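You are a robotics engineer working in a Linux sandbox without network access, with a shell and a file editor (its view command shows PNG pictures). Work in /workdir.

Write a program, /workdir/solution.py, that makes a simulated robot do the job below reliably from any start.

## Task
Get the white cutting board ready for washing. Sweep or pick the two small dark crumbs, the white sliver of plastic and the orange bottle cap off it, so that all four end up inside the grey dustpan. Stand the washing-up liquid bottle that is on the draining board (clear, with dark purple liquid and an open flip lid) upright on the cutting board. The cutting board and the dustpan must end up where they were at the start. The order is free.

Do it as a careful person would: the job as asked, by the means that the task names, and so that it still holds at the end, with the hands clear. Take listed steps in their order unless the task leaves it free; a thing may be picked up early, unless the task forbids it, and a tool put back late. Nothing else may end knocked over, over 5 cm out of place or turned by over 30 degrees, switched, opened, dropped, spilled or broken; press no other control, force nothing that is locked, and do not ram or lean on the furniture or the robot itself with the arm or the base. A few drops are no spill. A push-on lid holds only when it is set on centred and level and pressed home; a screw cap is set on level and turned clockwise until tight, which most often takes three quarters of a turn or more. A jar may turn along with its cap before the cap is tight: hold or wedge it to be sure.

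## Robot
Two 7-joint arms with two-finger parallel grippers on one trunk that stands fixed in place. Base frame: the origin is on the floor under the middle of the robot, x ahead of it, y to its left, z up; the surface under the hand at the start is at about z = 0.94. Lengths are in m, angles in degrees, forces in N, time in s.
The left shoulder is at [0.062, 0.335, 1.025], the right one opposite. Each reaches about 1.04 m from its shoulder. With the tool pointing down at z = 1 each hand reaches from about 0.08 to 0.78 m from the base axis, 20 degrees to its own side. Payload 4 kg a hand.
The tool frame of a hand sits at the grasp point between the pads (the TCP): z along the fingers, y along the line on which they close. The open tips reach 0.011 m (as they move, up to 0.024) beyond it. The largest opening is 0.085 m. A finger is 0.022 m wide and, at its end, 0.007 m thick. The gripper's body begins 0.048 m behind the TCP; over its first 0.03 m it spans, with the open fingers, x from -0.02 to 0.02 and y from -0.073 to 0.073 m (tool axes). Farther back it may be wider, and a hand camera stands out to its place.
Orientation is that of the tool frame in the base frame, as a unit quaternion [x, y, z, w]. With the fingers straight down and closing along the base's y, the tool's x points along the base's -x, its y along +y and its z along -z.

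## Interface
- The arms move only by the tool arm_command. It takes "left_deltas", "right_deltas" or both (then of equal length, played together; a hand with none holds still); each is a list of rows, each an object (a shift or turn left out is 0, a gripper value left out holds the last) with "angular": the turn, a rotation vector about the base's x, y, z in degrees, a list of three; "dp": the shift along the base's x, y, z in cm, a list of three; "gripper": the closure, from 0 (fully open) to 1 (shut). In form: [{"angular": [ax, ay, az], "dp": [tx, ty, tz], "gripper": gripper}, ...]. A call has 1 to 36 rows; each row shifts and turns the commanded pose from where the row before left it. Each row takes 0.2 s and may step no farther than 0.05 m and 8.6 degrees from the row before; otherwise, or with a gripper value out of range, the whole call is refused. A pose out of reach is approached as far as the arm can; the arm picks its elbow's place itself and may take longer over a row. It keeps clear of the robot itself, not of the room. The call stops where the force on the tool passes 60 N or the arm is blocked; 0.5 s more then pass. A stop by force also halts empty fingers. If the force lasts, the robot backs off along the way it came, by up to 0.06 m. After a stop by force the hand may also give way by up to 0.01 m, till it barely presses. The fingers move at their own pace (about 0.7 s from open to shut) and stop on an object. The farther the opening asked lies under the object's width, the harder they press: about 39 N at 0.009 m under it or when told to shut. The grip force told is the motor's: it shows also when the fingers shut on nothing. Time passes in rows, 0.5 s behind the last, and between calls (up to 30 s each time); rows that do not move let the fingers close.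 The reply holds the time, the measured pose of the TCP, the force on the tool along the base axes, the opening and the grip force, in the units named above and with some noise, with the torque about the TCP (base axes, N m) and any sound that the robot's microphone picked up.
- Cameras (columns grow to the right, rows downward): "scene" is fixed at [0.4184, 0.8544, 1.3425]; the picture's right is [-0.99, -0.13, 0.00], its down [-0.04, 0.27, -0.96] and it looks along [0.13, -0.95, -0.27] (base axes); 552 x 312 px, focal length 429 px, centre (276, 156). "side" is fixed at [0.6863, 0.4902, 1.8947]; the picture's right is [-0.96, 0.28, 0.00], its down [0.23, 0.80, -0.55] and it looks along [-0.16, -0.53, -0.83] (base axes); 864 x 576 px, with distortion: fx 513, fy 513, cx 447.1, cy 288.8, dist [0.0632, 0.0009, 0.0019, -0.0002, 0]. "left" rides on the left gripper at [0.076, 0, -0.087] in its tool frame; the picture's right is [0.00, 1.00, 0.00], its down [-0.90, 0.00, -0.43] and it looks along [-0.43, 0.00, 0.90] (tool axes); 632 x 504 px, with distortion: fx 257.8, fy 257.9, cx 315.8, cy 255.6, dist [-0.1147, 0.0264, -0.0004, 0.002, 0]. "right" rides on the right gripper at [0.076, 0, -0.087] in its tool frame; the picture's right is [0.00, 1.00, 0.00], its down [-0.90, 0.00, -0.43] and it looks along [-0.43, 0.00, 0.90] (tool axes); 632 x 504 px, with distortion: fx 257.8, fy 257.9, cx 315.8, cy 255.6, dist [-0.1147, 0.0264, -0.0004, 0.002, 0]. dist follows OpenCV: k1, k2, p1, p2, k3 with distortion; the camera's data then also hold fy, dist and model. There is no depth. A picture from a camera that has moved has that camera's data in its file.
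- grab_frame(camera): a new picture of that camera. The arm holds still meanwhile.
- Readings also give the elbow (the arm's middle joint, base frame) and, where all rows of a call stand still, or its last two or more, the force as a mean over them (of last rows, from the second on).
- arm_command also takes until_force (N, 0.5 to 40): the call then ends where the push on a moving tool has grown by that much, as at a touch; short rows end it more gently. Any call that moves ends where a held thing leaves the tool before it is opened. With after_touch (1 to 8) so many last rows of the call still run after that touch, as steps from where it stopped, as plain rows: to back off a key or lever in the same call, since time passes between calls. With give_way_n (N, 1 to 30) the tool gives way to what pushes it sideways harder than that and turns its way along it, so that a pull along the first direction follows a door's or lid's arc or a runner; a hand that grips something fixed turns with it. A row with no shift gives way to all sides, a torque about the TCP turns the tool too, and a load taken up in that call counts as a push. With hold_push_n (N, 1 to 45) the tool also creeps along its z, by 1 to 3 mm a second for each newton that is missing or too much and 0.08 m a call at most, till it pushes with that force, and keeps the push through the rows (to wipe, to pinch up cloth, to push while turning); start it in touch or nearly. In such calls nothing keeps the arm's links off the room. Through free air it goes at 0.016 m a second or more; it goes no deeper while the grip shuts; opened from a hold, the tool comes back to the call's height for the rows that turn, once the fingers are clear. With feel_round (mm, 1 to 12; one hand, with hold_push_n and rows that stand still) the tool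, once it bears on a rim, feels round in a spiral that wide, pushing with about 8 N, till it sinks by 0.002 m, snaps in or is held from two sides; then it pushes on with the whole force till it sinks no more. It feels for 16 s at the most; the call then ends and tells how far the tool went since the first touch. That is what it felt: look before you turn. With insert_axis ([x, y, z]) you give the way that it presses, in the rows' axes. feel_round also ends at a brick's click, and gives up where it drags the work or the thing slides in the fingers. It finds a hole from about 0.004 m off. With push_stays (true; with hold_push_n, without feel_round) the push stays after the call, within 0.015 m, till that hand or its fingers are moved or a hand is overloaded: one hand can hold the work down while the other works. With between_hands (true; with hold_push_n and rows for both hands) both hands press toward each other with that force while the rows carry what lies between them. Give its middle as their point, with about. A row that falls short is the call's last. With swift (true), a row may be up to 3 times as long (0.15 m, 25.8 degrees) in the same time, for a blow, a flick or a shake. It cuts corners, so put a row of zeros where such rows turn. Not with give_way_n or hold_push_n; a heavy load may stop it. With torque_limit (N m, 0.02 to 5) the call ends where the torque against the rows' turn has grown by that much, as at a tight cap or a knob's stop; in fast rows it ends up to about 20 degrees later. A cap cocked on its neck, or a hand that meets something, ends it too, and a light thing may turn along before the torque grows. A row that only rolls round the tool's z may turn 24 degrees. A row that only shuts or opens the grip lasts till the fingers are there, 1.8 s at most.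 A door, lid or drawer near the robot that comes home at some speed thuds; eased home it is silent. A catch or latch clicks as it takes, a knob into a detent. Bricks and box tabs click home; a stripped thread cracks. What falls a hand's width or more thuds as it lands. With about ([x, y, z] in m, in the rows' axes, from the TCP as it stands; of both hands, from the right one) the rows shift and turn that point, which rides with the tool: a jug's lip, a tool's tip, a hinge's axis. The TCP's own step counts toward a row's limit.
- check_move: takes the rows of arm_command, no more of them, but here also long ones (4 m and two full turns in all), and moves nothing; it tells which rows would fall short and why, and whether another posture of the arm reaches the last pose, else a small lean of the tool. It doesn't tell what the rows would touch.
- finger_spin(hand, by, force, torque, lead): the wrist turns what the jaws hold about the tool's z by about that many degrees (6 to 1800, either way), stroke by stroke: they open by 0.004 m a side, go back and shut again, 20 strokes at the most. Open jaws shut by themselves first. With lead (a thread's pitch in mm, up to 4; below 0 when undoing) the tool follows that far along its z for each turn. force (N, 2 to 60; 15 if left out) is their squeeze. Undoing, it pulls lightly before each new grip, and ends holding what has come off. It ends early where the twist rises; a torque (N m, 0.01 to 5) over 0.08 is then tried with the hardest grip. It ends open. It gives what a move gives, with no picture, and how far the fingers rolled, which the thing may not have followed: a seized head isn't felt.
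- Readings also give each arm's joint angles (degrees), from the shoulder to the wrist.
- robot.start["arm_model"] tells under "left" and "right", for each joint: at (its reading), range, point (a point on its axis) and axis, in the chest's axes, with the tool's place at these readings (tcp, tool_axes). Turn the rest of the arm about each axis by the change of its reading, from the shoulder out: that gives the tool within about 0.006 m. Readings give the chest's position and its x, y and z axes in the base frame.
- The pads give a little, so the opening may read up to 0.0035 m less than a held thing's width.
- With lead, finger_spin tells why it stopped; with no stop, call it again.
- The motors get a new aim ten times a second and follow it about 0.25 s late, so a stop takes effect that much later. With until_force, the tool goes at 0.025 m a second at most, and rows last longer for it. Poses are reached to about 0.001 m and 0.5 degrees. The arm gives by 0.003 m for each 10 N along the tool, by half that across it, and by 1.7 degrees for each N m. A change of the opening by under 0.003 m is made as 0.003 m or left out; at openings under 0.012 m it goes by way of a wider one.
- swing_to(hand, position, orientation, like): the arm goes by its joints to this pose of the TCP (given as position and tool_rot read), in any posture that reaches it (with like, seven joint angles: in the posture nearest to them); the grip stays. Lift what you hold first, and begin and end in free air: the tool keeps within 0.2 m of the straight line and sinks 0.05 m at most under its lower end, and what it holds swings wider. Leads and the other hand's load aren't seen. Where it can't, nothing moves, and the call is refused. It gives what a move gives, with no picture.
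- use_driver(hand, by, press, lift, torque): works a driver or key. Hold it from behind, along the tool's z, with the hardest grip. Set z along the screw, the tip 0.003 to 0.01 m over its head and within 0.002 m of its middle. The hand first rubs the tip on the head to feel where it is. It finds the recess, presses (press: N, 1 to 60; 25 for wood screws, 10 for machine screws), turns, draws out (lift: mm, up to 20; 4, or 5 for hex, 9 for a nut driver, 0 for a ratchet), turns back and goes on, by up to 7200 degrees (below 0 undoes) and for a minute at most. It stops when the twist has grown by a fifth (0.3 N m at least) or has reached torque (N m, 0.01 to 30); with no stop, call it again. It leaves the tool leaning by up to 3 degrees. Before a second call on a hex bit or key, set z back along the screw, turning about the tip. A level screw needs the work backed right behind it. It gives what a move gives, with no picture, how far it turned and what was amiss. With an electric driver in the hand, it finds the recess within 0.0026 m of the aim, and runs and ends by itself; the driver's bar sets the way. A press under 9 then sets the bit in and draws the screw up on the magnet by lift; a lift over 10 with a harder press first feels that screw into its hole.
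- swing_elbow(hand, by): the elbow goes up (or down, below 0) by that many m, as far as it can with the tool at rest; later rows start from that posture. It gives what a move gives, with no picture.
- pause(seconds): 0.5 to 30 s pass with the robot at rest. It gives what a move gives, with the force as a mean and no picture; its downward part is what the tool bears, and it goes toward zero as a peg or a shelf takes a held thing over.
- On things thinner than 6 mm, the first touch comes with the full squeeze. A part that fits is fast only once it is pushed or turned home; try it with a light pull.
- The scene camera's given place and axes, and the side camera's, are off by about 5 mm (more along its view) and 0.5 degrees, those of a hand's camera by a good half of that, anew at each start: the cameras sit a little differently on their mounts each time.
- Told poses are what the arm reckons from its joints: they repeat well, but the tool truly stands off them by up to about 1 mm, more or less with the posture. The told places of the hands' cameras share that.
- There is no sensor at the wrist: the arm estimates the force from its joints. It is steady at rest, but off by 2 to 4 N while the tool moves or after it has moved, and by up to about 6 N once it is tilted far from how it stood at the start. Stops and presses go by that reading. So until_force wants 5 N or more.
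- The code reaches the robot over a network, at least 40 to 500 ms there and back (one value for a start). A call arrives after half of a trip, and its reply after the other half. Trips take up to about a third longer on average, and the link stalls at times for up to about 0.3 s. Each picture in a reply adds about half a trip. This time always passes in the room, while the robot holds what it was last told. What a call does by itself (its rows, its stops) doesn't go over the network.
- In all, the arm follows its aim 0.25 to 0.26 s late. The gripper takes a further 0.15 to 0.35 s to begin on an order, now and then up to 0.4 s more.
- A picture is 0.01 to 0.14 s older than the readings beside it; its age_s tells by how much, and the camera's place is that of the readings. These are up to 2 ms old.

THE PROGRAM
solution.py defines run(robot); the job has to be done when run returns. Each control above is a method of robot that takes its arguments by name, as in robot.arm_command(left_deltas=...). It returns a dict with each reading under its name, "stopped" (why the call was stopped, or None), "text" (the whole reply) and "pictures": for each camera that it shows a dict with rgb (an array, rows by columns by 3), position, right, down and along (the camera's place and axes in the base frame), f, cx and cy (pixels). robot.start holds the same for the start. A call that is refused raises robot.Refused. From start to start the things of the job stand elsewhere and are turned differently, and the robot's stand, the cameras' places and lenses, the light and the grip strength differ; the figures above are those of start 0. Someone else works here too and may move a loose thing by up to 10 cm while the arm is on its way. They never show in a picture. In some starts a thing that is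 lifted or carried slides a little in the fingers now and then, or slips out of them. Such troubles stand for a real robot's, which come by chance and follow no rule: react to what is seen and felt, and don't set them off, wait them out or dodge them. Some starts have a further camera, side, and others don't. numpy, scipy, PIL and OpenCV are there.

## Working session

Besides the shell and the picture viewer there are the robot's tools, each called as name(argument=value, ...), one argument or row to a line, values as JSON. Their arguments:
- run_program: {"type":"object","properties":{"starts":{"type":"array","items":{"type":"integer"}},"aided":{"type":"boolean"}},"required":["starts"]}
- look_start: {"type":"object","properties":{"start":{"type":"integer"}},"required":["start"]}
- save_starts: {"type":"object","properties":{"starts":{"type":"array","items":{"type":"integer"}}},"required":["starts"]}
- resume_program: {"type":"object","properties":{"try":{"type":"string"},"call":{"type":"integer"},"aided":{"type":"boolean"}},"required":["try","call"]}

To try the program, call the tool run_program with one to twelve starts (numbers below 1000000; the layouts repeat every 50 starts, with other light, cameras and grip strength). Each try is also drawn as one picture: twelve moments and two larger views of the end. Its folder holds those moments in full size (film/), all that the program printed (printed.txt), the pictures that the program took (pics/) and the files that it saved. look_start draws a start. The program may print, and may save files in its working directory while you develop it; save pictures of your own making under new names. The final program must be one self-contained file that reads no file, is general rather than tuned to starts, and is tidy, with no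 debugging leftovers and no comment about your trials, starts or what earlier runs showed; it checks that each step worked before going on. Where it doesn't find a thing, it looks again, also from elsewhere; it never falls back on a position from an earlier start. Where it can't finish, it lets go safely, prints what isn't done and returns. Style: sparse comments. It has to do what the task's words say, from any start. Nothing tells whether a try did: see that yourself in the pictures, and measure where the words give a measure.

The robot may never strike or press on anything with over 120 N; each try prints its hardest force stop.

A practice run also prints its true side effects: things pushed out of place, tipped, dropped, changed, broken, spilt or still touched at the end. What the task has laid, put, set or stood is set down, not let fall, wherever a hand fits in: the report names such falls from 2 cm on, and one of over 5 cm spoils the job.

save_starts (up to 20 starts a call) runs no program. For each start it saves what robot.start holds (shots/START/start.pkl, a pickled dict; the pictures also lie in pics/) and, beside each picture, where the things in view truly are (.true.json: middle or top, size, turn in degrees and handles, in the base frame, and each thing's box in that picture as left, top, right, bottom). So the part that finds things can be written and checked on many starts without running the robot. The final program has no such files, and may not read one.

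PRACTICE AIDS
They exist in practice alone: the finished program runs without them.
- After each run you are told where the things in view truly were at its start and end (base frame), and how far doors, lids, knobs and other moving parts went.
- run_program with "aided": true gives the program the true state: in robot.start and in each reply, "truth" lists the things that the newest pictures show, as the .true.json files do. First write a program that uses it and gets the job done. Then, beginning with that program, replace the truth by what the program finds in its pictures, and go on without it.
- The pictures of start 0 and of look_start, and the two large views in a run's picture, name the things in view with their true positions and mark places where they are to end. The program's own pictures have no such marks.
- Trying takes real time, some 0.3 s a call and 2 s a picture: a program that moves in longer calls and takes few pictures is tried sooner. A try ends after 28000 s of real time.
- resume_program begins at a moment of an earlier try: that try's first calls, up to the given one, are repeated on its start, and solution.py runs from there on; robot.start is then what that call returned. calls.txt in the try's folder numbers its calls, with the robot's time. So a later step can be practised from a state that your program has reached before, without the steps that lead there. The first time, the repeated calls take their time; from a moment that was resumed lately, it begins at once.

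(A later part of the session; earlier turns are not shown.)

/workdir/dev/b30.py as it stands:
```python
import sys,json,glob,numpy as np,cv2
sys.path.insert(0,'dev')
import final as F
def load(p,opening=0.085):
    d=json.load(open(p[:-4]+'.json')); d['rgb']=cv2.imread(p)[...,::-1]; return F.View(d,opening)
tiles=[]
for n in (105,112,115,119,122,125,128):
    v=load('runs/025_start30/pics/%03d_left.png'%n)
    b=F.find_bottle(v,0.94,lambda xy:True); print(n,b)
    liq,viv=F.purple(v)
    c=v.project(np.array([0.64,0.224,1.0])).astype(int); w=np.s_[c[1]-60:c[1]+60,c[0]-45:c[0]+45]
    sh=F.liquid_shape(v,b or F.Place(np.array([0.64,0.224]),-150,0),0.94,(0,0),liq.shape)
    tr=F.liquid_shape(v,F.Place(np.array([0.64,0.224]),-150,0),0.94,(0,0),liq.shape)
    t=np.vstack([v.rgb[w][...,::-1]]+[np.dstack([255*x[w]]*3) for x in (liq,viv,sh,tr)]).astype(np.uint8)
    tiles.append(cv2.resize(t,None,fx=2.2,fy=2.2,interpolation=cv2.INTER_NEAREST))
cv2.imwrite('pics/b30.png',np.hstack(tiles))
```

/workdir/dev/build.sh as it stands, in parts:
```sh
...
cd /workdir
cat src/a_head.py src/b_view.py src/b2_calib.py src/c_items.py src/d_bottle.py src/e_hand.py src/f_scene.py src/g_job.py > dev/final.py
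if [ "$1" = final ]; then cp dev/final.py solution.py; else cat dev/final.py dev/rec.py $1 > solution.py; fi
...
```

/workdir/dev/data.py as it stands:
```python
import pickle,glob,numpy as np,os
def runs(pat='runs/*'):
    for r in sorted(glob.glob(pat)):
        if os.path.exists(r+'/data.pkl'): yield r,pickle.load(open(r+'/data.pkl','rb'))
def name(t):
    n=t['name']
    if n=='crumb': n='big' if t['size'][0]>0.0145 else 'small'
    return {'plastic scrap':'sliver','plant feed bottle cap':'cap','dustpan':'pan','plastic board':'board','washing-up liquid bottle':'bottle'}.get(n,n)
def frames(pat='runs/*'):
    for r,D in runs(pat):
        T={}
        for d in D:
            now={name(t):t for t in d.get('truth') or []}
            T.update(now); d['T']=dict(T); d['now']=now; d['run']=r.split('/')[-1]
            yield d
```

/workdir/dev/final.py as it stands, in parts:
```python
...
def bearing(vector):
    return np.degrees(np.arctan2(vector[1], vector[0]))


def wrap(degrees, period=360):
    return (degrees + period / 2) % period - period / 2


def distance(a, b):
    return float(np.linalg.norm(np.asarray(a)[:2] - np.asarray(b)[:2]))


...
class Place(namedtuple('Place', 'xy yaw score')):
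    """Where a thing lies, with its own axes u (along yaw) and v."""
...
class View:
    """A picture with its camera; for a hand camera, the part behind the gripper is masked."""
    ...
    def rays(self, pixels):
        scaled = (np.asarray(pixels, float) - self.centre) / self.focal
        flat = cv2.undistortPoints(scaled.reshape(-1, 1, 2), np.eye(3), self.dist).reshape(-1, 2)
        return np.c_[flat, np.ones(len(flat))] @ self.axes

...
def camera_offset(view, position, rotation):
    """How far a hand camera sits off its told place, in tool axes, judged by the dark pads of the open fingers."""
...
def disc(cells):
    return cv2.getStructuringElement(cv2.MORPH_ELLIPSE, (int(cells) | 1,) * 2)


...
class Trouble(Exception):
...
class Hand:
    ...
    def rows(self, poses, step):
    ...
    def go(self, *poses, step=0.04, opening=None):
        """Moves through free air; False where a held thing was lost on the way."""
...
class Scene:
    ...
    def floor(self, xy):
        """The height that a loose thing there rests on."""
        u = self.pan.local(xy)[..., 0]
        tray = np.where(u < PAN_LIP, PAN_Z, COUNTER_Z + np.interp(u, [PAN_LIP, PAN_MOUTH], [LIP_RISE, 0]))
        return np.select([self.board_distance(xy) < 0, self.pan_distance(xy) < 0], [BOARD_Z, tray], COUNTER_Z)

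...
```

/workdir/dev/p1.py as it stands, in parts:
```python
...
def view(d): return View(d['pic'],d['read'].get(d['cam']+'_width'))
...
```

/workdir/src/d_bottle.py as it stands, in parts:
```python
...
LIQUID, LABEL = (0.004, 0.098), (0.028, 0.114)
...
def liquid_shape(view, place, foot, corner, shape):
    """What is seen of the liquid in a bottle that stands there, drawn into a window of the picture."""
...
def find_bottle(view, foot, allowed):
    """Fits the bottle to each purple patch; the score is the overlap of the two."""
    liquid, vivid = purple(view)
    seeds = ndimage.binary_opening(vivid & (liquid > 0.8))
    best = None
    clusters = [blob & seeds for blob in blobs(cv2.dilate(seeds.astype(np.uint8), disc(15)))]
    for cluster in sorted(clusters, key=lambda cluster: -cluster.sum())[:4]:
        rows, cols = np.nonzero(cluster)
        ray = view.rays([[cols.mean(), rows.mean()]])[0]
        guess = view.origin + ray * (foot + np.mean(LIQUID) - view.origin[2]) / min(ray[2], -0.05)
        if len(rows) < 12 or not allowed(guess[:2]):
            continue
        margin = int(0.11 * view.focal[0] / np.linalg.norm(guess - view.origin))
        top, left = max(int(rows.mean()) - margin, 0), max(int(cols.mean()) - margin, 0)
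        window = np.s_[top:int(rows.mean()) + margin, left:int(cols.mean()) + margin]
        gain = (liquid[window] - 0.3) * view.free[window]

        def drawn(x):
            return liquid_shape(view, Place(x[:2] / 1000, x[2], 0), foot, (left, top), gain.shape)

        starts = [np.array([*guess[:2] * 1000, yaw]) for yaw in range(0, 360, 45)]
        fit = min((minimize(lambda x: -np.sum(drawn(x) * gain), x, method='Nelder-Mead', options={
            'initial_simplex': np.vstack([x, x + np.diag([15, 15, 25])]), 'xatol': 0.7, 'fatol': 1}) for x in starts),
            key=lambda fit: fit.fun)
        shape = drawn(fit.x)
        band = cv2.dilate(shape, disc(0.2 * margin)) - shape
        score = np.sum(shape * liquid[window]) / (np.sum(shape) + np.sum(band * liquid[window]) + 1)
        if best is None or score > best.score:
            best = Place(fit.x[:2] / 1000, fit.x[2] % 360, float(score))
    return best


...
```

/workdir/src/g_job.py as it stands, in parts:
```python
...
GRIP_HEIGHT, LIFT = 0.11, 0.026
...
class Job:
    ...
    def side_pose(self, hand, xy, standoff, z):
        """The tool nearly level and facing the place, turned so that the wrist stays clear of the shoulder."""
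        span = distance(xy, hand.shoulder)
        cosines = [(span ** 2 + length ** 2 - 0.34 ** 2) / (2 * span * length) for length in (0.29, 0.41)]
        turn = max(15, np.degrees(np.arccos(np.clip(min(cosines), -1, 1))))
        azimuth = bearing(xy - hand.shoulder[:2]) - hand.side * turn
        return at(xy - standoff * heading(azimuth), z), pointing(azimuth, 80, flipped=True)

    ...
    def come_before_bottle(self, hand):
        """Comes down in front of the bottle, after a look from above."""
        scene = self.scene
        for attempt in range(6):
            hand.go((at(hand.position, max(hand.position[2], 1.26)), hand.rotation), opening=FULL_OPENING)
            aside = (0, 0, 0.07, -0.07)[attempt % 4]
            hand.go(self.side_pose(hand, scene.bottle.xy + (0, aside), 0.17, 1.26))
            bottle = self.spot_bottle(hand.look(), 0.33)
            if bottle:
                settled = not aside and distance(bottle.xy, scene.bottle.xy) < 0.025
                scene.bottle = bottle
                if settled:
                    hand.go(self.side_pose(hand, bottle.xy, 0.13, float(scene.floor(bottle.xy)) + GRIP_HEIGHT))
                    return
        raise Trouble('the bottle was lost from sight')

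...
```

View /workdir/pics/b30.png

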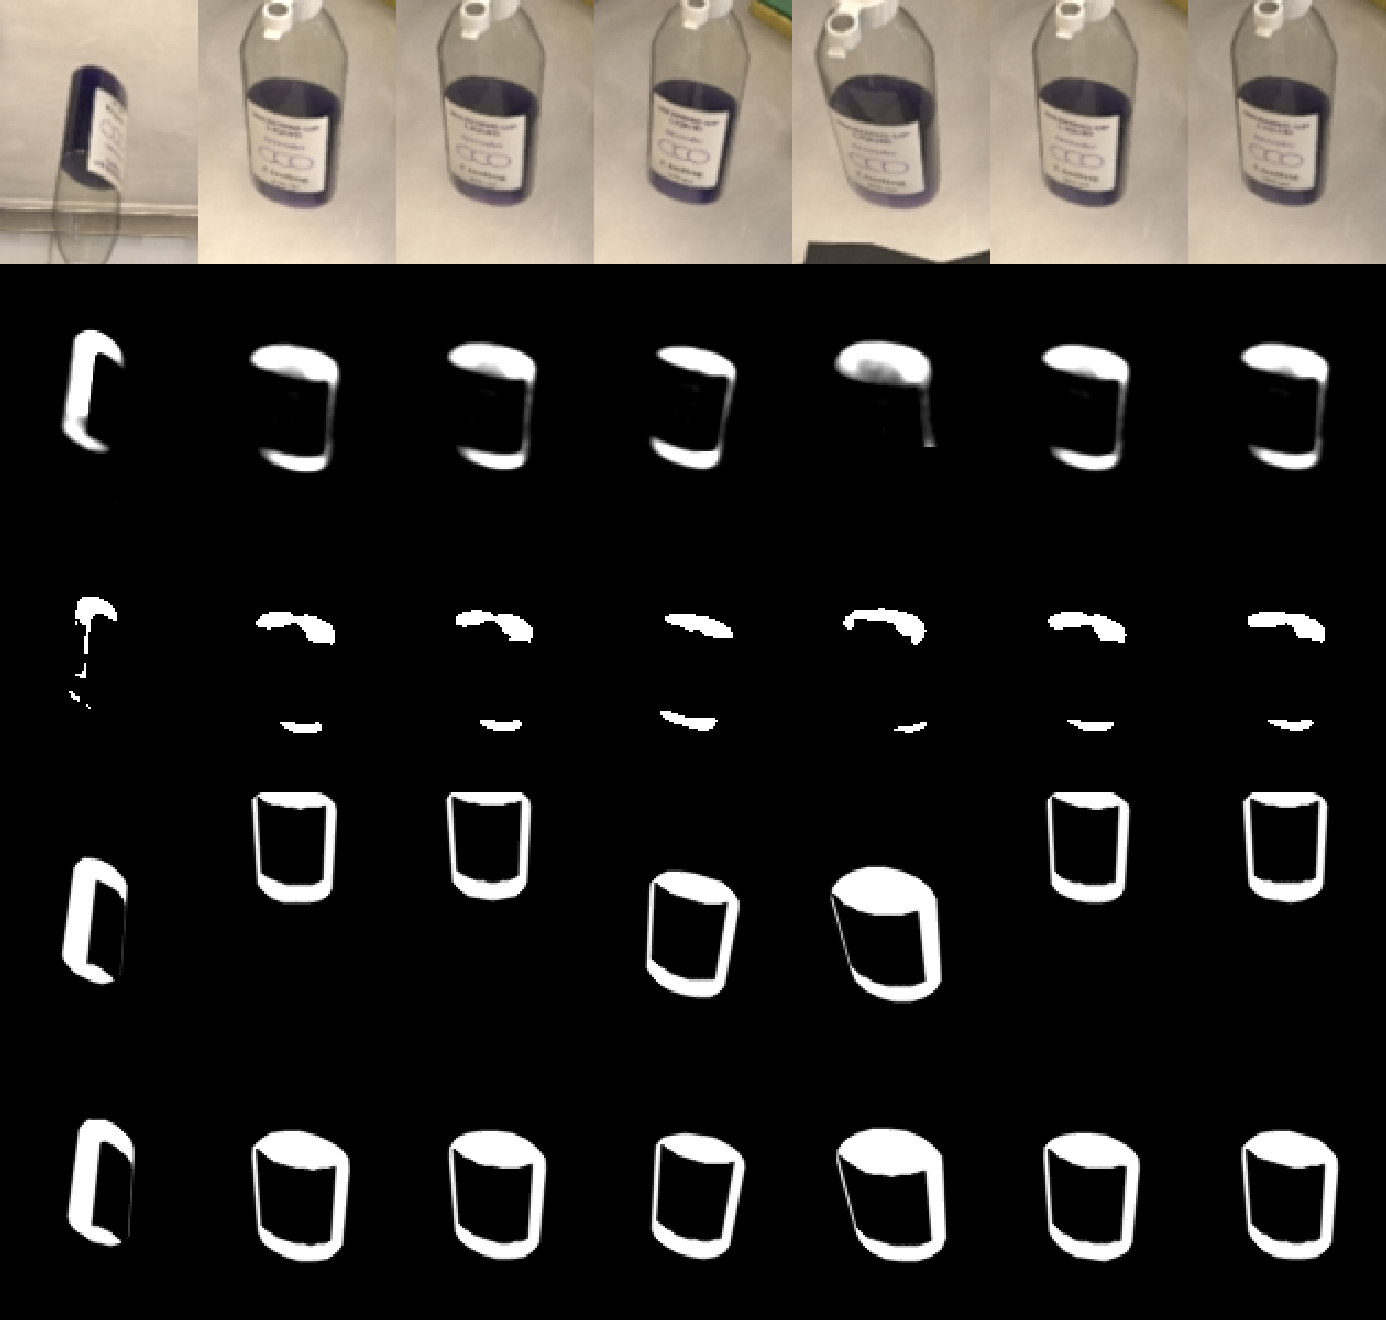

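```bash
cd /workdir && cat dev/rec.py; grep -l find_bottle dev/*.py; ls runs | wc -l; nproc; ls shots | wc -l; ls shots | tr '\n' ' '
```

```text
# ======== development recorder ========
import pickle as _pk, sys as _sys, traceback as _tb, time as _time
_run = run
_LOG=None; _DATA=[]; _T={}; _LAST={}
def _f(x):
    if isinstance(x,(float,np.floating)): return '%.3f'%x
    if isinstance(x,np.ndarray): return '['+' '.join('%.4f'%v for v in x.ravel()[:3])+']' if x.size<4 else 'arr'
    if isinstance(x,(tuple,list)): return '('+','.join(_f(v) for v in x)+')'
    if isinstance(x,(View,Hand,Job)) or callable(x): return getattr(x,'name','')
    return str(x)
def log(*a): print('%.1f'%_LAST.get('clock',0),*[_f(v) for v in a],file=_LOG,flush=True)
def _name(t):
    n=t['name']
    if n=='crumb': n='big' if t['size'][0]>0.0145 else 'small'
    return {'plastic scrap':'sliver','plant feed bottle cap':'cap','dustpan':'pan','plastic board':'board','washing-up liquid bottle':'bottle'}.get(n,n)
class _Rec:
    def __init__(s,r): s._r=r; s.start=r.start; s.Refused=r.Refused; s.n=0; _LAST.update(r.start)
    def __getattr__(s,name):
        def call(**k):
            try: o=getattr(s._r,name)(**k)
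            except Exception as e: log('REFUSED',name,str(e)[:200]); raise
            s.n+=1
            who=[f.name for f in _tb.extract_stack() if hasattr(Job,f.name) and not f.name.startswith('__')]
            tag='.'.join(who[-2:])
            if name=='grab_frame':
                c=k['camera']; _DATA.append(dict(tag=tag,cam=c,pic=o['pictures'][c],truth=o.get('truth'),n=s.n,read={a:b for a,b in _LAST.items() if a.startswith(('left_','right_','clock'))}))
                log('#%d pic%d'%(s.n,len(_DATA)-1),tag)
                for t in o.get('truth') or []:
                    n=_name(t)
                    if n in('big','small','sliver','cap','pan','board','bottle','sponge'):
                        if n in _T and np.linalg.norm(np.subtract(_T[n]['centre'],t['centre']))>0.003 and n!='bottle': log('   truth',n,np.array(t['centre']),t.get('yaw'),t.get('tilt'))
                        elif n=='bottle' and 'bottle' in tag: log('   truth',n,np.array(t['centre']),t.get('yaw'),t.get('tilt'))
                        _T[n]=t
            else:
                _LAST.update(o); h=k.get('hand') or ('left' if 'left_deltas' in k else 'right')
                log('#%d'%s.n,tag,h[0],np.array(o[h+'_position']),'w',o[h+'_width'],'g%.0f'%o[h+'_grip_force'],'F',str(o[h+'_ft_force']),'J',str([round(j) for j in o[h+'_joint angles']]),('STOP '+o['stopped'].split(':',1)[-1][:75]) if o['stopped'] else '',*[a for a in o if 'reach' in a])
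            return o
        return call
def _trace(owner,name,args=True):
    f=owner[name] if isinstance(owner,dict) else getattr(owner,name)
    def g(*a,**k):
        try: r=f(*a,**k)
        except Trouble as e: log('  !!',name,str(e)); raise
        log('  ->',name,r); return r
    owner.__setitem__(name,g) if isinstance(owner,dict) else setattr(owner,name,g)
for _n in('find_outline','find_bottle','find_sponge','liquid_dip'): _trace(globals(),_n)
for _n in('litter_in','next_litter','plan_grip','close_in','sweep','pick','stow','pan_is_in_place','carry_bottle'): _trace(Job,_n)
def run(robot):
    global _LOG
    _LOG=open('log.txt','w')
    try: _run(_Rec(robot))
    except Exception: _tb.print_exc(); raise
    finally: _pk.dump(_DATA,open('data.pkl','wb')); print('t',_LAST.get('clock'),'pics',len(_DATA))
dev/b30.py
dev/final.py
dev/rec.py
dev/v6.py
dev/v8.py
141
2
30
0 1 10 11 12 13 14 15 16 17 18 19 2 20 21 22 23 24 25 26 27 28 29 3 4 5 6 7 8 9 
```

```bash
cd /workdir && cp dev/final.py dev/final_v4.py && python - <<'E'
p='src/d_bottle.py'; s=open(p).read()
old=s[s.index("        ray = view.rays([[cols.mean(), rows.mean()]])[0]\n        guess"):s.index("        shape = drawn(fit.x)")]
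new='''        ray = view.rays([[cols.mean(), rows.mean()]])[0]
        # The label may hide all but the liquid's top or its foot, so the patch can lie at any height.
        guesses = [view.origin + ray * (foot + z - view.origin[2]) / min(ray[2], -0.05) for z in np.linspace(*LIQUID, 9)]
        if len(rows) < 12 or not any(allowed(guess[:2]) for guess in guesses):
            continue
        margin = int(0.13 * view.focal[0] / np.linalg.norm(guesses[4] - view.origin))
        top, left = max(int(rows.mean()) - margin, 0), max(int(cols.mean()) - margin, 0)
        window = np.s_[top:int(rows.mean()) + margin, left:int(cols.mean()) + margin]
        gain = (liquid[window] - 0.3) * view.free[window]

        def drawn(x):
            return liquid_shape(view, Place(x[:2] / 1000, x[2], 0), foot, (left, top), gain.shape)

        def misfit(x):
            return -np.sum(drawn(x) * gain)

        starts = [min((np.array([*guess[:2] * 1000, yaw]) for guess in guesses), key=misfit) for yaw in range(0, 360, 40)]
        fit = min((minimize(misfit, x, method='Nelder-Mead', options={
            'initial_simplex': np.vstack([x, x + np.diag([15, 15, 25])]), 'xatol': 0.7, 'fatol': 1}) for x in starts),
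            key=lambda fit: fit.fun)
'''
s=s.replace(old,new).replace("disc(0.2 * margin)","disc(0.17 * margin)")
s=s.replace("if best is None or score > best.score:","if allowed(fit.x[:2] / 1000) and (best is None or score > best.score):")
open(p,'w').write(s)
E
dev/build.sh final; python dev/b30.py; python - <<'E'
import sys; sys.path.insert(0,'/workdir/dev')
import os; os.chdir('/workdir')
from data import *
import collections,pickle
keep=[];C=collections.Counter()
for d in frames():
    tag=d.get('tag','')
    if any(k in tag for k in('survey_left','come_before','grip_bottle')) or tag.endswith('stand_bottle'):
        if 'bottle' in d['now'] and d['now']['bottle']['tilt']<3:
            C[tag.split('.')[-1]]+=1
            keep.append(dict(run=d['run'],tag=tag.split('.')[-1],pic=d['pic'],w=d['read'][d['cam']+'_width'],t=d['now']['bottle'],board=d['T'].get('board'),read=d['read'],cam=d['cam']))
print(C); pickle.dump(keep,open('dev/bottles.pkl','wb'))
E
```

```text
105 Place(xy=array([0.64390678, 0.2176286 ]), yaw=np.float64(205.640539652216), score=0.7912957773761127)
112 Place(xy=array([0.64171058, 0.22940723]), yaw=np.float64(208.22294263828786), score=0.5964680641429937)
115 Place(xy=array([0.64214932, 0.2289377 ]), yaw=np.float64(208.1664913248618), score=0.5919180530198429)
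119 Place(xy=array([0.64110729, 0.22905671]), yaw=np.float64(206.9778081189167), score=0.5927365132286588)
122 Place(xy=array([0.64327451, 0.22833622]), yaw=np.float64(210.27955121801494), score=0.4617027533495495)
125 Place(xy=array([0.64223879, 0.2294653 ]), yaw=np.float64(210.45406885343806), score=0.597856594248045)
128 Place(xy=array([0.64210935, 0.22867446]), yaw=np.float64(207.84846106249978), score=0.5990400667433724)
Counter({'grip_bottle': 148, 'survey_left': 134, 'come_before_bottle': 83, 'stand_bottle': 70})
```

```bash
cd /workdir && cat > dev/bev.py <<'E'
import sys,pickle,time,numpy as np,importlib
sys.path.insert(0,'dev')
from scipy.spatial.transform import Rotation
F=importlib.import_module(sys.argv[1])
K=pickle.load(open('dev/bottles.pkl','rb')); out=[]; offs={}
for k in K:
    v=F.View(k['pic'],k['w']); c=k['cam']
    p,R=np.array(k['read'][c+'_position']),Rotation.from_quat(k['read'][c+'_tool_rot'])
    o=F.camera_offset(v,p,R) if k['w']>0.084 else None
    if o is not None: offs.setdefault((k['run'],c),[]).append(o)
    if (k['run'],c) in offs: v.origin+=R.apply(np.median(offs[k['run'],c],axis=0))
    t=k['t']; foot=0.951 if t['centre'][2]>1.047 else 0.94
    t0=time.process_time(); b=F.find_bottle(v,foot,lambda xy:0.25<xy[0]<1.0 and -0.6<xy[1]<0.5); dt=time.process_time()-t0
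    face=F.wrap(F.bearing(v.origin[:2]-t['centre'][:2])-(t['yaw']-90))
    out.append(dict(run=k['run'],tag=k['tag'],err=None if b is None else 1000*F.distance(b.xy,t['centre']),score=0 if b is None else b.score,dyaw=None if b is None else F.wrap(b.yaw-t['yaw'],180),face=face,dt=dt,dist=F.distance(v.origin,t['centre'])))
pickle.dump(out,open('dev/bev_%s.pkl'%sys.argv[1],'wb'))
E
(python dev/bev.py final & python dev/bev.py final_v4; wait); cat > dev/bev2.py <<'E'
import pickle,numpy as np,sys
A,B=(pickle.load(open('dev/bev_%s.pkl'%n,'rb')) for n in('final_v4','final'))
for tag in('survey_left','come_before_bottle','grip_bottle','stand_bottle'):
    for n,D in(('old',A),('new',B)):
        d=[x for x in D if x['tag']==tag]; e=np.array([x['err'] or 999 for x in d]); s=np.array([x['score'] for x in d])
        print(tag,n,len(d),'err',np.percentile(e,[50,90,99,100]).round(1),'score',np.percentile(s,[0,2,10,50]).round(2),'dt %.2f'%np.mean([x['dt'] for x in d]))
for a,b in zip(A,B):
    if b['score']<0.62 or (b['err'] or 999)>13 or (a['err'] or 999)>13 or abs(b['dyaw'])>15: print(b['run'],b['tag'],'face %d dist %.2f'%(b['face'],b['dist']),'old %.0f %.2f'%(a['err'] or 999,a['score']),'new %.0f %.2f dyaw %.0f'%(b['err'] or 999,b['score'],b['dyaw'] or 0))
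E
python dev/bev2.py
```

```text
survey_left old 134 err [ 3.5  7.1  9.7 10.7] score [0.57 0.6  0.64 0.77] dt 0.14
survey_left new 134 err [ 3.6  7.  10.  10.9] score [0.57 0.6  0.64 0.77] dt 0.16
come_before_bottle old 83 err [2.1 4.2 6.1 6.2] score [0.43 0.47 0.51 0.6 ] dt 0.22
come_before_bottle new 83 err [2.  4.1 6.  6.4] score [0.43 0.47 0.51 0.6 ] dt 0.25
grip_bottle old 148 err [1.6 3.5 6.6 7.3] score [0.6  0.65 0.73 0.81] dt 0.25
grip_bottle new 148 err [1.7 3.1 6.7 7.3] score [0.59 0.65 0.73 0.81] dt 0.31
stand_bottle old 70 err [1.7 4.1 6.6 6.9] score [0.68 0.72 0.77 0.81] dt 0.23
stand_bottle new 70 err [1.7 3.8 7.1 8.6] score [0.67 0.72 0.77 0.81] dt 0.28
010_start0 come_before_bottle face 49 dist 0.25 old 2 0.56 new 2 0.56 dyaw 1
010_start3 survey_left face -10 dist 0.42 old 2 0.61 new 3 0.61 dyaw 2
010_start3 survey_left face -10 dist 0.42 old 3 0.61 new 3 0.61 dyaw 1
010_start3 come_before_bottle face -51 dist 0.24 old 2 0.55 new 2 0.55 dyaw -2
011_start14 come_before_bottle face -132 dist 0.24 old 2 0.58 new 2 0.58 dyaw -16
011_start2 come_before_bottle face -134 dist 0.24 old 3 0.58 new 2 0.58 dyaw -18
011_start29 come_before_bottle face -145 dist 0.24 old 1 0.59 new 1 0.59 dyaw -13
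011_start7 come_before_bottle face -97 dist 0.24 old 6 0.50 new 6 0.50 dyaw 1
012_start50 come_before_bottle face 50 dist 0.24 old 4 0.57 new 4 0.57 dyaw 2
012_start53 survey_left face -9 dist 0.42 old 6 0.61 new 6 0.61 dyaw 0
012_start53 survey_left face -10 dist 0.42 old 5 0.62 new 5 0.62 dyaw -0
012_start53 come_before_bottle face -51 dist 0.24 old 1 0.55 new 1 0.55 dyaw -2
012_start54 come_before_bottle face 125 dist 0.24 old 2 0.52 new 2 0.52 dyaw 19
012_start56 come_before_bottle face -105 dist 0.24 old 3 0.56 new 3 0.56 dyaw 4
013_start100 come_before_bottle face 50 dist 0.24 old 2 0.54 new 2 0.54 dyaw 2
013_start102 come_before_bottle face -134 dist 0.24 old 3 0.59 new 2 0.58 dyaw -19
013_start103 survey_left face -10 dist 0.42 old 5 0.62 new 5 0.62 dyaw 3
013_start103 come_before_bottle face -51 dist 0.24 old 3 0.54 new 3 0.54 dyaw -3
013_start104 come_before_bottle face 124 dist 0.25 old 1 0.51 new 1 0.51 dyaw 17
013_start106 come_before_bottle face -105 dist 0.24 old 3 0.56 new 2 0.56 dyaw 3
013_start109 come_before_bottle face 37 dist 0.24 old 6 0.60 new 6 0.60 dyaw 2
013_start115 come_before_bottle face 159 dist 0.25 old 0 0.79 new 0 0.79 dyaw 16
014_start113 come_before_bottle face 92 dist 0.24 old 3 0.59 new 5 0.59 dyaw 8
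014_start118 come_before_bottle face 31 dist 0.24 old 3 0.56 new 2 0.56 dyaw -0
014_start120 come_before_bottle face -117 dist 0.25 old 4 0.50 new 4 0.50 dyaw 1
014_start123 come_before_bottle face -141 dist 0.25 old 3 0.64 new 3 0.64 dyaw -19
014_start124 come_before_bottle face -149 dist 0.24 old 2 0.68 new 2 0.68 dyaw -19
014_start125 survey_left face -7 dist 0.48 old 1 0.58 new 1 0.58 dyaw 3
014_start125 survey_left face -7 dist 0.48 old 1 0.57 new 0 0.57 dyaw 3
014_start125 come_before_bottle face -44 dist 0.24 old 1 0.57 new 1 0.57 dyaw -3
014_start128 come_before_bottle face -69 dist 0.24 old 3 0.48 new 3 0.48 dyaw 2
020_start163 come_before_bottle face 93 dist 0.24 old 2 0.51 new 3 0.51 dyaw -1
020_start168 come_before_bottle face 31 dist 0.24 old 3 0.58 new 3 0.58 dyaw 1
020_start169 come_before_bottle face 31 dist 0.24 old 2 0.62 new 2 0.62 dyaw 1
020_start170 come_before_bottle face -116 dist 0.24 old 2 0.48 new 2 0.48 dyaw -4
020_start173 come_before_bottle face -142 dist 0.24 old 1 0.62 new 1 0.62 dyaw -19
020_start174 come_before_bottle face -148 dist 0.24 old 0 0.68 new 0 0.68 dyaw -18
020_start175 survey_left face -7 dist 0.48 old 1 0.62 new 2 0.62 dyaw 2
020_start175 come_before_bottle face -44 dist 0.24 old 1 0.57 new 1 0.57 dyaw -3
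020_start178 come_before_bottle face -70 dist 0.24 old 2 0.45 new 2 0.45 dyaw 1
020_start178 grip_bottle face -70 dist 0.15 old 1 0.60 new 1 0.59 dyaw 5
021_start200 come_before_bottle face 47 dist 0.25 old 1 0.56 new 1 0.56 dyaw -0
021_start202 come_before_bottle face -134 dist 0.24 old 1 0.54 new 1 0.54 dyaw -22
021_start203 survey_left face -9 dist 0.42 old 4 0.62 new 4 0.62 dyaw 0
021_start203 survey_left face -10 dist 0.42 old 4 0.61 new 4 0.61 dyaw 2
021_start203 come_before_bottle face -51 dist 0.24 old 1 0.53 new 1 0.53 dyaw -2
021_start204 come_before_bottle face 125 dist 0.24 old 2 0.53 new 2 0.53 dyaw 19
021_start206 come_before_bottle face -106 dist 0.24 old 2 0.58 new 2 0.58 dyaw 1
021_start207 come_before_bottle face -98 dist 0.24 old 2 0.52 new 2 0.51 dyaw -0
021_start209 come_before_bottle face 37 dist 0.24 old 3 0.61 new 3 0.61 dyaw -2
021_start211 survey_left face -7 dist 0.59 old 3 0.59 new 2 0.59 dyaw 2
021_start211 survey_left face -7 dist 0.59 old 2 0.60 new 2 0.60 dyaw 4
021_start211 come_before_bottle face -25 dist 0.24 old 3 0.60 new 3 0.60 dyaw -1
023_start213 come_before_bottle face 93 dist 0.28 old 4 0.58 new 3 0.58 dyaw 6
023_start213 come_before_bottle face 92 dist 0.24 old 2 0.51 new 1 0.51 dyaw -3
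023_start213 come_before_bottle face 92 dist 0.25 old 2 0.50 new 2 0.50 dyaw 5
023_start214 come_before_bottle face -133 dist 0.18 old 4 0.43 new 4 0.43 dyaw -8
023_start214 come_before_bottle face -133 dist 0.25 old 2 0.58 new 2 0.58 dyaw -13
023_start214 come_before_bottle face -133 dist 0.25 old 2 0.60 new 2 0.60 dyaw -16
023_start215 come_before_bottle face 158 dist 0.25 old 2 0.80 new 1 0.80 dyaw 15
023_start216 come_before_bottle face 32 dist 0.24 old 4 0.62 new 4 0.62 dyaw 1
023_start217 come_before_bottle face -158 dist 0.24 old 2 0.69 new 2 0.69 dyaw -18
023_start217 come_before_bottle face -158 dist 0.24 old 0 0.70 new 1 0.70 dyaw -16
023_start218 come_before_bottle face 20 dist 0.23 old 1 0.58 new 2 0.58 dyaw 1
023_start218 come_before_bottle face 32 dist 0.24 old 3 0.56 new 3 0.56 dyaw -0
023_start218 come_before_bottle face 32 dist 0.24 old 1 0.56 new 1 0.56 dyaw 0
023_start219 come_before_bottle face 38 dist 0.31 old 6 0.58 new 6 0.58 dyaw -1
023_start219 come_before_bottle face 31 dist 0.24 old 5 0.60 new 6 0.60 dyaw 1
023_start219 come_before_bottle face 31 dist 0.24 old 6 0.60 new 6 0.61 dyaw 1
```

```bash
cd /workdir && python - <<'E'
p='src/g_job.py'; s=open(p).read()
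old=s[s.index("            if bottle:\n                settled"):s.index("        raise Trouble('the bottle was lost from sight')")]
new='''            if bottle:
                settled, scene.bottle = distance(bottle.xy, scene.bottle.xy) < 0.025, bottle
                if settled:
                    z = float(scene.floor(bottle.xy)) + GRIP_HEIGHT
                    hand.go(self.side_pose(hand, bottle.xy, 0.17, 1.26), self.side_pose(hand, bottle.xy, 0.13, z))
                    return
'''
s=s.replace(old,new); open(p,'w').write(s)
p='src/d_bottle.py'; s=open(p).read()
s=s.replace('''        guesses = [view.origin + ray * (foot + z - view.origin[2]) / min(ray[2], -0.05) for z in np.linspace(*LIQUID, 9)]
''','''        guesses = view.origin + np.outer(foot + np.linspace(*LIQUID, 9) - view.origin[2], ray / min(ray[2], -0.05))
''').replace('''        starts = [min((np.array([*guess[:2] * 1000, yaw]) for guess in guesses), key=misfit) for yaw in range(0, 360, 40)]
''','''        starts = [min((np.r_[1000 * guess[:2], yaw] for guess in guesses), key=misfit) for yaw in range(0, 360, 40)]
''')
open(p,'w').write(s)
import pickle,numpy as np
B=pickle.load(open('dev/bev_final.pkl','rb'))
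for tag,lo,hi in(('grip_bottle',0.18,1),('grip_bottle',0,0.18),('stand_bottle',0,1),('come_before_bottle',0,1),('survey_left',0,1)):
    print(tag,lo,hi,[ '%d:%s'%(a,'%.2f'%min([x['score'] for x in d]) if (d:=[x for x in B if x['tag']==tag and lo<x['dist']<hi and a<=x['face']<a+20]) else '-') for a in range(-180,180,20)])
E
dev/build.sh; awk 'length>120' dev/final.py; python dev/b30.py
```

```text
grip_bottle 0.18 1 ['-180:0.91', '-160:0.89', '-140:0.81', '-120:0.77', '-100:0.76', '-80:0.73', '-60:0.80', '-40:0.76', '-20:0.67', '0:-', '20:0.72', '40:0.71', '60:0.83', '80:0.73', '100:-', '120:0.83', '140:0.90', '160:0.93']
grip_bottle 0 0.18 ['-180:0.78', '-160:0.86', '-140:0.76', '-120:0.65', '-100:0.72', '-80:0.59', '-60:0.76', '-40:0.75', '-20:0.63', '0:-', '20:0.72', '40:0.72', '60:0.81', '80:0.69', '100:-', '120:0.74', '140:0.91', '160:0.91']
stand_bottle 0 1 ['-180:0.92', '-160:0.90', '-140:0.88', '-120:0.77', '-100:0.80', '-80:0.74', '-60:0.82', '-40:0.78', '-20:0.67', '0:-', '20:0.76', '40:-', '60:0.79', '80:0.81', '100:0.79', '120:-', '140:0.91', '160:0.94']
come_before_bottle 0 1 ['-180:0.69', '-160:0.59', '-140:0.43', '-120:0.48', '-100:0.50', '-80:0.45', '-60:0.53', '-40:0.60', '-20:0.62', '0:-', '20:0.56', '40:0.54', '60:-', '80:0.50', '100:-', '120:0.51', '140:0.79', '160:0.80']
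survey_left 0 1 ['-180:0.89', '-160:0.92', '-140:0.86', '-120:0.73', '-100:0.71', '-80:0.74', '-60:0.71', '-40:0.76', '-20:0.57', '0:-', '20:0.70', '40:0.70', '60:0.71', '80:0.76', '100:-', '120:0.83', '140:0.89', '160:-']
105 Place(xy=array([0.64390678, 0.2176286 ]), yaw=np.float64(205.640539652216), score=0.7912957773761127)
112 Place(xy=array([0.64171058, 0.22940723]), yaw=np.float64(208.22294263828786), score=0.5964680641429937)
115 Place(xy=array([0.64214932, 0.2289377 ]), yaw=np.float64(208.1664913248618), score=0.5919180530198429)
119 Place(xy=array([0.64110729, 0.22905671]), yaw=np.float64(206.9778081189167), score=0.5927365132286588)
122 Place(xy=array([0.64327451, 0.22833622]), yaw=np.float64(210.27955121801494), score=0.4617027533495495)
125 Place(xy=array([0.64223879, 0.2294653 ]), yaw=np.float64(210.45406885343806), score=0.597856594248045)
128 Place(xy=array([0.64210935, 0.22867446]), yaw=np.float64(207.84846106249978), score=0.5990400667433724)
```

run_program(
  starts=[30,80,130],
  aided=true,
)

```text
start 30: the program ran to its end; ended at 264 s after 168 calls; force stops 0; side effects: dustpan was pushed out of place; picture: runs/026_start30/film.png
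truly, at the start (base frame, m): crumb middle [0.482, 0.04, 0.954], turned -90.0 degrees; dustpan middle [0.587, -0.382, 0.972], turned -13.0 degrees; crumb middle [0.461, -0.02, 0.954], turned -90.0 degrees; plastic scrap middle [0.469, -0.1, 0.955], turned -90.0 degrees; plant feed bottle cap middle [0.56, 0.01, 0.963], turned -90.0 degrees; washing-up liquid bottle middle [0.64, 0.224, 1.041], turned -150.0 degrees; plastic board middle [0.5, -0.02, 0.945], turned -90.0 degrees; washing-up liquid bottle flip lid middle [0.626, 0.249, 1.146], turned to 176.0 degrees (shut 0.0, open 185.0); washing-up liquid bottle cap middle [0.64, 0.224, 1.143], turned -150.0 degrees
truly, at the end (base frame, m): crumb middle [0.634, -0.472, 0.946], turned 128.0 degrees; dustpan middle [0.583, -0.472, 0.972], turned 0.0 degrees; plastic scrap middle [0.613, -0.522, 0.948], turned -89.0 degrees; plant feed bottle cap middle [0.612, -0.422, 0.956], turned -121.0 degrees; washing-up liquid bottle middle [0.503, -0.003, 1.052], turned 175.0 degrees; plastic board middle [0.5, -0.02, 0.945], turned -90.0 degrees; washing-up liquid bottle flip lid middle [0.505, 0.025, 1.157], turned to 176.1 degrees (shut 0.0, open 185.0); washing-up liquid bottle cap middle [0.503, -0.003, 1.154], turned 175.0 degrees; sponge middle [0.71, -0.02, 0.956]; kitchen light switch middle [0.885, -0.009, 1.281], turned to 5.0 degrees (shut -5.0, open 5.0); tap lever middle [0.749, 0.464, 1.25], turned to -0.0 degrees (shut 0.0, open 26.0)
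truly, parts that move: washing-up liquid bottle flip lid turns from 0 (shut) to 185 (open) degrees: 176 at the start, 176 to 176.1 on the way, 176.1 at the end; kitchen light switch turns from -5 (shut) to 5 (open) degrees: 5 at the start, 5 to 5 on the way, 5 at the end; tap lever turns from 0 (shut) to 26 (open) degrees: -0 at the start, -0 to -0 on the way, -0 at the end; tap spout turns from -75 (shut) to 75 (open) degrees: -27.8 at the start, -27.8 to -27.8 on the way, -27.8 at the end; tap temperature swivel turns from -45 (shut) to 45 (open) degrees: 0 at the start, 0 to 0 on the way, 0 at the end
Not done: the dustpan is not where it was.
t 263.6 pics 51

start 80: the program ran to its end; ended at 204 s after 137 calls; force stops 0; side effects: none; picture: runs/026_start80/film.png
truly, at the start (base frame, m): crumb middle [0.482, 0.04, 0.954], turned -90.0 degrees; dustpan middle [0.587, -0.382, 0.972], turned -13.0 degrees; crumb middle [0.461, -0.02, 0.954], turned -90.0 degrees; plastic scrap middle [0.469, -0.1, 0.955], turned -90.0 degrees; plant feed bottle cap middle [0.56, 0.01, 0.963], turned -90.0 degrees; washing-up liquid bottle middle [0.64, 0.224, 1.041], turned -150.0 degrees; plastic board middle [0.5, -0.02, 0.945], turned -90.0 degrees; washing-up liquid bottle flip lid middle [0.626, 0.249, 1.146], turned to 176.0 degrees (shut 0.0, open 185.0); washing-up liquid bottle cap middle [0.64, 0.224, 1.143], turned -150.0 degrees; sponge middle [0.71, -0.02, 0.956]
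truly, at the end (base frame, m): crumb middle [0.627, -0.391, 0.947], turned -88.0 degrees; dustpan middle [0.587, -0.382, 0.972], turned -13.0 degrees; plastic scrap middle [0.603, -0.44, 0.948], turned -90.0 degrees; plant feed bottle cap middle [0.626, -0.34, 0.956], turned -91.0 degrees; washing-up liquid bottle middle [0.503, -0.002, 1.052], turned 180.0 degrees; plastic board middle [0.5, -0.02, 0.945], turned -90.0 degrees; washing-up liquid bottle flip lid middle [0.503, 0.027, 1.157], turned to 176.1 degrees (shut 0.0, open 185.0); washing-up liquid bottle cap middle [0.503, -0.002, 1.154], turned 180.0 degrees; sponge middle [0.71, -0.02, 0.956]; kitchen light switch middle [0.885, -0.009, 1.281], turned to 5.0 degrees (shut -5.0, open 5.0)
truly, parts that move: washing-up liquid bottle flip lid turns from 0 (shut) to 185 (open) degrees: 176 at the start, 176 to 176.1 on the way, 176.1 at the end; kitchen light switch turns from -5 (shut) to 5 (open) degrees: 5 at the start, 5 to 5 on the way, 5 at the end; tap lever turns from 0 (shut) to 26 (open) degrees: -0 at the start, -0 to -0 on the way, -0 at the end; tap spout turns from -75 (shut) to 75 (open) degrees: -27.8 at the start, -27.8 to -27.8 on the way, -27.8 at the end; tap temperature swivel turns from -45 (shut) to 45 (open) degrees: 0 at the start, 0 to 0 on the way, 0 at the end
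t 204.3 pics 43

start 130: the program ran to its end; ended at 204 s after 136 calls; force stops 0; side effects: none; picture: runs/026_start130/film.png
truly, at the start (base frame, m): crumb middle [0.482, 0.04, 0.954], turned -90.0 degrees; dustpan middle [0.587, -0.382, 0.972], turned -13.0 degrees; crumb middle [0.461, -0.02, 0.954], turned -90.0 degrees; plastic scrap middle [0.469, -0.1, 0.955], turned -90.0 degrees; plant feed bottle cap middle [0.56, 0.01, 0.963], turned -90.0 degrees; washing-up liquid bottle middle [0.64, 0.224, 1.041], turned -150.0 degrees; plastic board middle [0.5, -0.02, 0.945], turned -90.0 degrees; washing-up liquid bottle flip lid middle [0.626, 0.249, 1.146], turned to 176.0 degrees (shut 0.0, open 185.0); washing-up liquid bottle cap middle [0.64, 0.224, 1.143], turned -150.0 degrees
truly, at the end (base frame, m): crumb middle [0.645, -0.395, 0.947], turned -89.0 degrees; dustpan middle [0.587, -0.382, 0.972], turned -13.0 degrees; plastic scrap middle [0.607, -0.437, 0.948], turned -88.0 degrees; plant feed bottle cap middle [0.628, -0.339, 0.956], turned -90.0 degrees; washing-up liquid bottle middle [0.502, 0.0, 1.052], turned 178.0 degrees; plastic board middle [0.5, -0.02, 0.945], turned -90.0 degrees; washing-up liquid bottle flip lid middle [0.503, 0.028, 1.157], turned to 176.2 degrees (shut 0.0, open 185.0); washing-up liquid bottle cap middle [0.502, 0.0, 1.154], turned 178.0 degrees; sponge middle [0.71, -0.02, 0.956]; kitchen light switch middle [0.885, -0.009, 1.281], turned to 5.0 degrees (shut -5.0, open 5.0); tap lever middle [0.749, 0.464, 1.25], turned to -0.0 degrees (shut 0.0, open 26.0)
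truly, parts that move: washing-up liquid bottle flip lid turns from 0 (shut) to 185 (open) degrees: 176 at the start, 176 to 176.2 on the way, 176.2 at the end; kitchen light switch turns from -5 (shut) to 5 (open) degrees: 5 at the start, 5 to 5 on the way, 5 at the end; tap lever turns from 0 (shut) to 26 (open) degrees: -0 at the start, -0 to -0 on the way, -0 at the end; tap spout turns from -75 (shut) to 75 (open) degrees: -27.8 at the start, -27.8 to -27.8 on the way, -27.8 at the end; tap temperature swivel turns from -45 (shut) to 45 (open) degrees: 0 at the start, 0 to 0 on the way, 0 at the end
t 203.5 pics 43
```

```bash
cd /workdir && python dev/check.py 026; grep -n -E "truth pan|STOP|!!|-> (pick|sweep|close_in|plan_grip|pan_is)" runs/026_start30/log.txt | cut -c1-260 | head -80; grep -h -E "find_bottle|liquid_dip" runs/026_start80/log.txt | cut -c1-100 | tr '\n' ';'
```

```text
start130 OK  board 0/0 pan 0/0 g 18,20,13,12 lost 0 notseen 0 search 0 carry ['0']
start30 OK  board 0/0 pan 90/13 g 18,19,18,9,12,10 lost 1 notseen 0 search 0 carry ['0'] !! stow the right hand could not get where it should (out of reach) Not done: the dustpan is not where it was.
start80 OK  board 0/0 pan 0/0 g 26,26,14,22 lost 0 notseen 0 search 0 carry ['0']
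23:18.6   -> plan_grip ([0.5605 0.0075],-21.507,0.005)
27:20.9   -> close_in (cap,[0.5604 0.0082],None,0.042,1.000)
28:20.9   -> plan_grip ([0.5604 0.0082],-21.449,0.005)
33:28.6   -> pick 0.003
35:35.0   !! stow the right hand could not get where it should (out of reach)
36:36.3 #20 clear_board.release_litter r [0.6317 -0.3347 1.0034] w 0.041 g18 F [0.3, 3.2, 1.5] J [2, 38, 7, 61, -4, 81, 162] STOP  the force on the tool changed by as much as was asked; the commanded pose 
41:41.2    truth pan [0.5830 -0.4720 0.9720] 0.000 0
56:50.6   -> plan_grip ([0.6249 -0.3268],-79.162,0.125)
60:55.2   -> close_in (cap,[0.6236 -0.3286],None,0.042,1.000)
61:55.2   -> plan_grip ([0.6236 -0.3286],-82.349,0.140)
66:62.6   -> pick 0.003
70:65.2   -> pan_is_in_place True
72:68.9 #40 fetch.stow r [0.6126 -0.4237 0.9712] w 0.042 g18 F [0.0, -0.4, 1.7] J [0, 38, 18, 68, -11, 76, 115] STOP  the force on the tool changed by as much as was asked; the commanded pose 
87:78.9   -> plan_grip ([0.4710 -0.0990],-89.014,0.386)
91:83.3   -> close_in (sliver,[0.4695 -0.1005],180,0.020,0.203)
92:83.3   -> plan_grip ([0.4695 -0.1005],-89.081,0.381)
94:89.0 #51 pick.reach_down r [0.4693 -0.1006 0.9732] w 0.040 g0 F [-0.7, -2.2, 1.3] J [42, 26, 19, 88, -9, 68, 70] STOP  the force on the tool changed by as much as was asked; the commanded pose 
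97:91.8   -> pick -0.002
102:100.5   -> pan_is_in_place True
104:104.0 #58 fetch.stow r [0.6126 -0.5233 0.9678] w 0.020 g19 F [-1.2, 0.2, 0.3] J [-11, 41, 18, 61, -12, 79, 118] STOP  the force on the tool changed by as much as was asked; the commanded pose 
119:114.1   -> plan_grip ([0.4835 0.0381],-17.483,0.113)
123:116.9   -> close_in (crumb,[0.4830 0.0384],65.586,0.017,0.651)
124:116.9   -> plan_grip ([0.4830 0.0384],-23.426,0.116)
126:122.6 #69 pick.reach_down r [0.4827 0.0382 0.9741] w 0.034 g0 F [1.0, -1.6, 1.2] J [43, 37, 4, 67, -2, 76, 117] STOP  the force on the tool changed by as much as was asked; the commanded pose 
129:125.0   -> pick -0.001
130:130.4 #72 fetch.stow r [0.6892 -0.3207 0.9975] w 0.011 g0 F [0.4, -1.6, -0.8] J [2, 48, 5, 41, -4, 91, 158] STOP  the held thing left the tool; the commanded pose is now the measured one
144:138.8   -> plan_grip ([0.6822 -0.3121],-131.881,0.408)
148:144.3   -> close_in (crumb,[0.6801 -0.3096],138.691,0.016,0.631)
149:144.3   -> plan_grip ([0.6801 -0.3096],-131.647,0.418)
151:150.1 #82 pick.reach_down r [0.6802 -0.3103 0.9630] w 0.033 g0 F [1.1, -1.8, 1.4] J [10, 48, 22, 51, -16, 84, 55] STOP  the force on the tool changed by as much as was asked; the commanded pose 
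154:153.0   -> pick -0.001
158:156.2   -> pan_is_in_place True
160:160.3 #88 fetch.stow r [0.6325 -0.4736 0.9678] w 0.016 g12 F [-0.3, -0.2, 2.2] J [-4, 42, 22, 60, -15, 80, 72] STOP  the force on the tool changed by as much as was asked; the commanded pose 
175:171.3   -> plan_grip ([0.4628 -0.0216],-5.977,0.099)
179:173.9   -> close_in (crumb,[0.4624 -0.0215],82.230,0.012,0.537)
180:173.9   -> plan_grip ([0.4624 -0.0215],-8.939,0.118)
182:179.6 #99 pick.reach_down r [0.4628 -0.0214 0.9741] w 0.033 g0 F [0.2, -1.0, 0.3] J [36, 30, -2, 80, 1, 70, 133] STOP  the force on the tool changed by as much as was asked; the commanded pose 
185:181.9   -> pick -0.001
189:188.8   -> pan_is_in_place True
191:192.3 #105 fetch.stow r [0.5927 -0.4720 0.9677] w 0.011 g10 F [-0.7, 0.2, 4.2] J [-14, 36, 1, 70, -1, 74, 171] STOP  the force on the tool changed by as much as was asked; the commanded pose 
301:257.4 #164 stand_bottle.set_bottle_down l [0.5024 -0.0021 1.0621] w 0.060 g23 F [-1.3, -1.7, 0.0] J [5, 30, -1, 120, 77, -70, -29] STOP  the force on the tool changed by as much as was asked; the commanded pose 
2.6   -> find_bottle ([0.6430 0.2246],207.000,0.778);149.9   -> find_bottle ([0.6419 0.2255],206.649,0.770);168.0   -> find_bottle ([0.6370 0.2269],208.524,0.614);170.7   -> find_bottle ([0.6386 0.2256],209.711,0.705);172.1   -> find_bottle ([0.6382 0.2254],209.757,0.712);177.3   -> liquid_dip 1.063;178.7   -> liquid_dip 1.067;180.2   -> liquid_dip 1.070;181.6   -> liquid_dip 1.074;182.6   -> liquid_dip 1.055;183.6   -> liquid_dip 1.075;184.6   -> liquid_dip 1.065;185.6   -> liquid_dip 1.074;186.6   -> liquid_dip 1.068;187.6   -> liquid_dip 1.068;188.6   -> liquid_dip 1.070;189.6   -> liquid_dip 1.070;190.6   -> liquid_dip 1.068;192.0   -> liquid_dip 1.062;193.4   -> liquid_dip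 1.080;194.8   -> liquid_dip 1.060;195.8   -> liquid_dip 1.064;201.9   -> find_bottle ([0.5033 -0.0100],180.962,0.659);201.9   -> find_bottle ([0.5014 0.0007],179.840,0.722);
```

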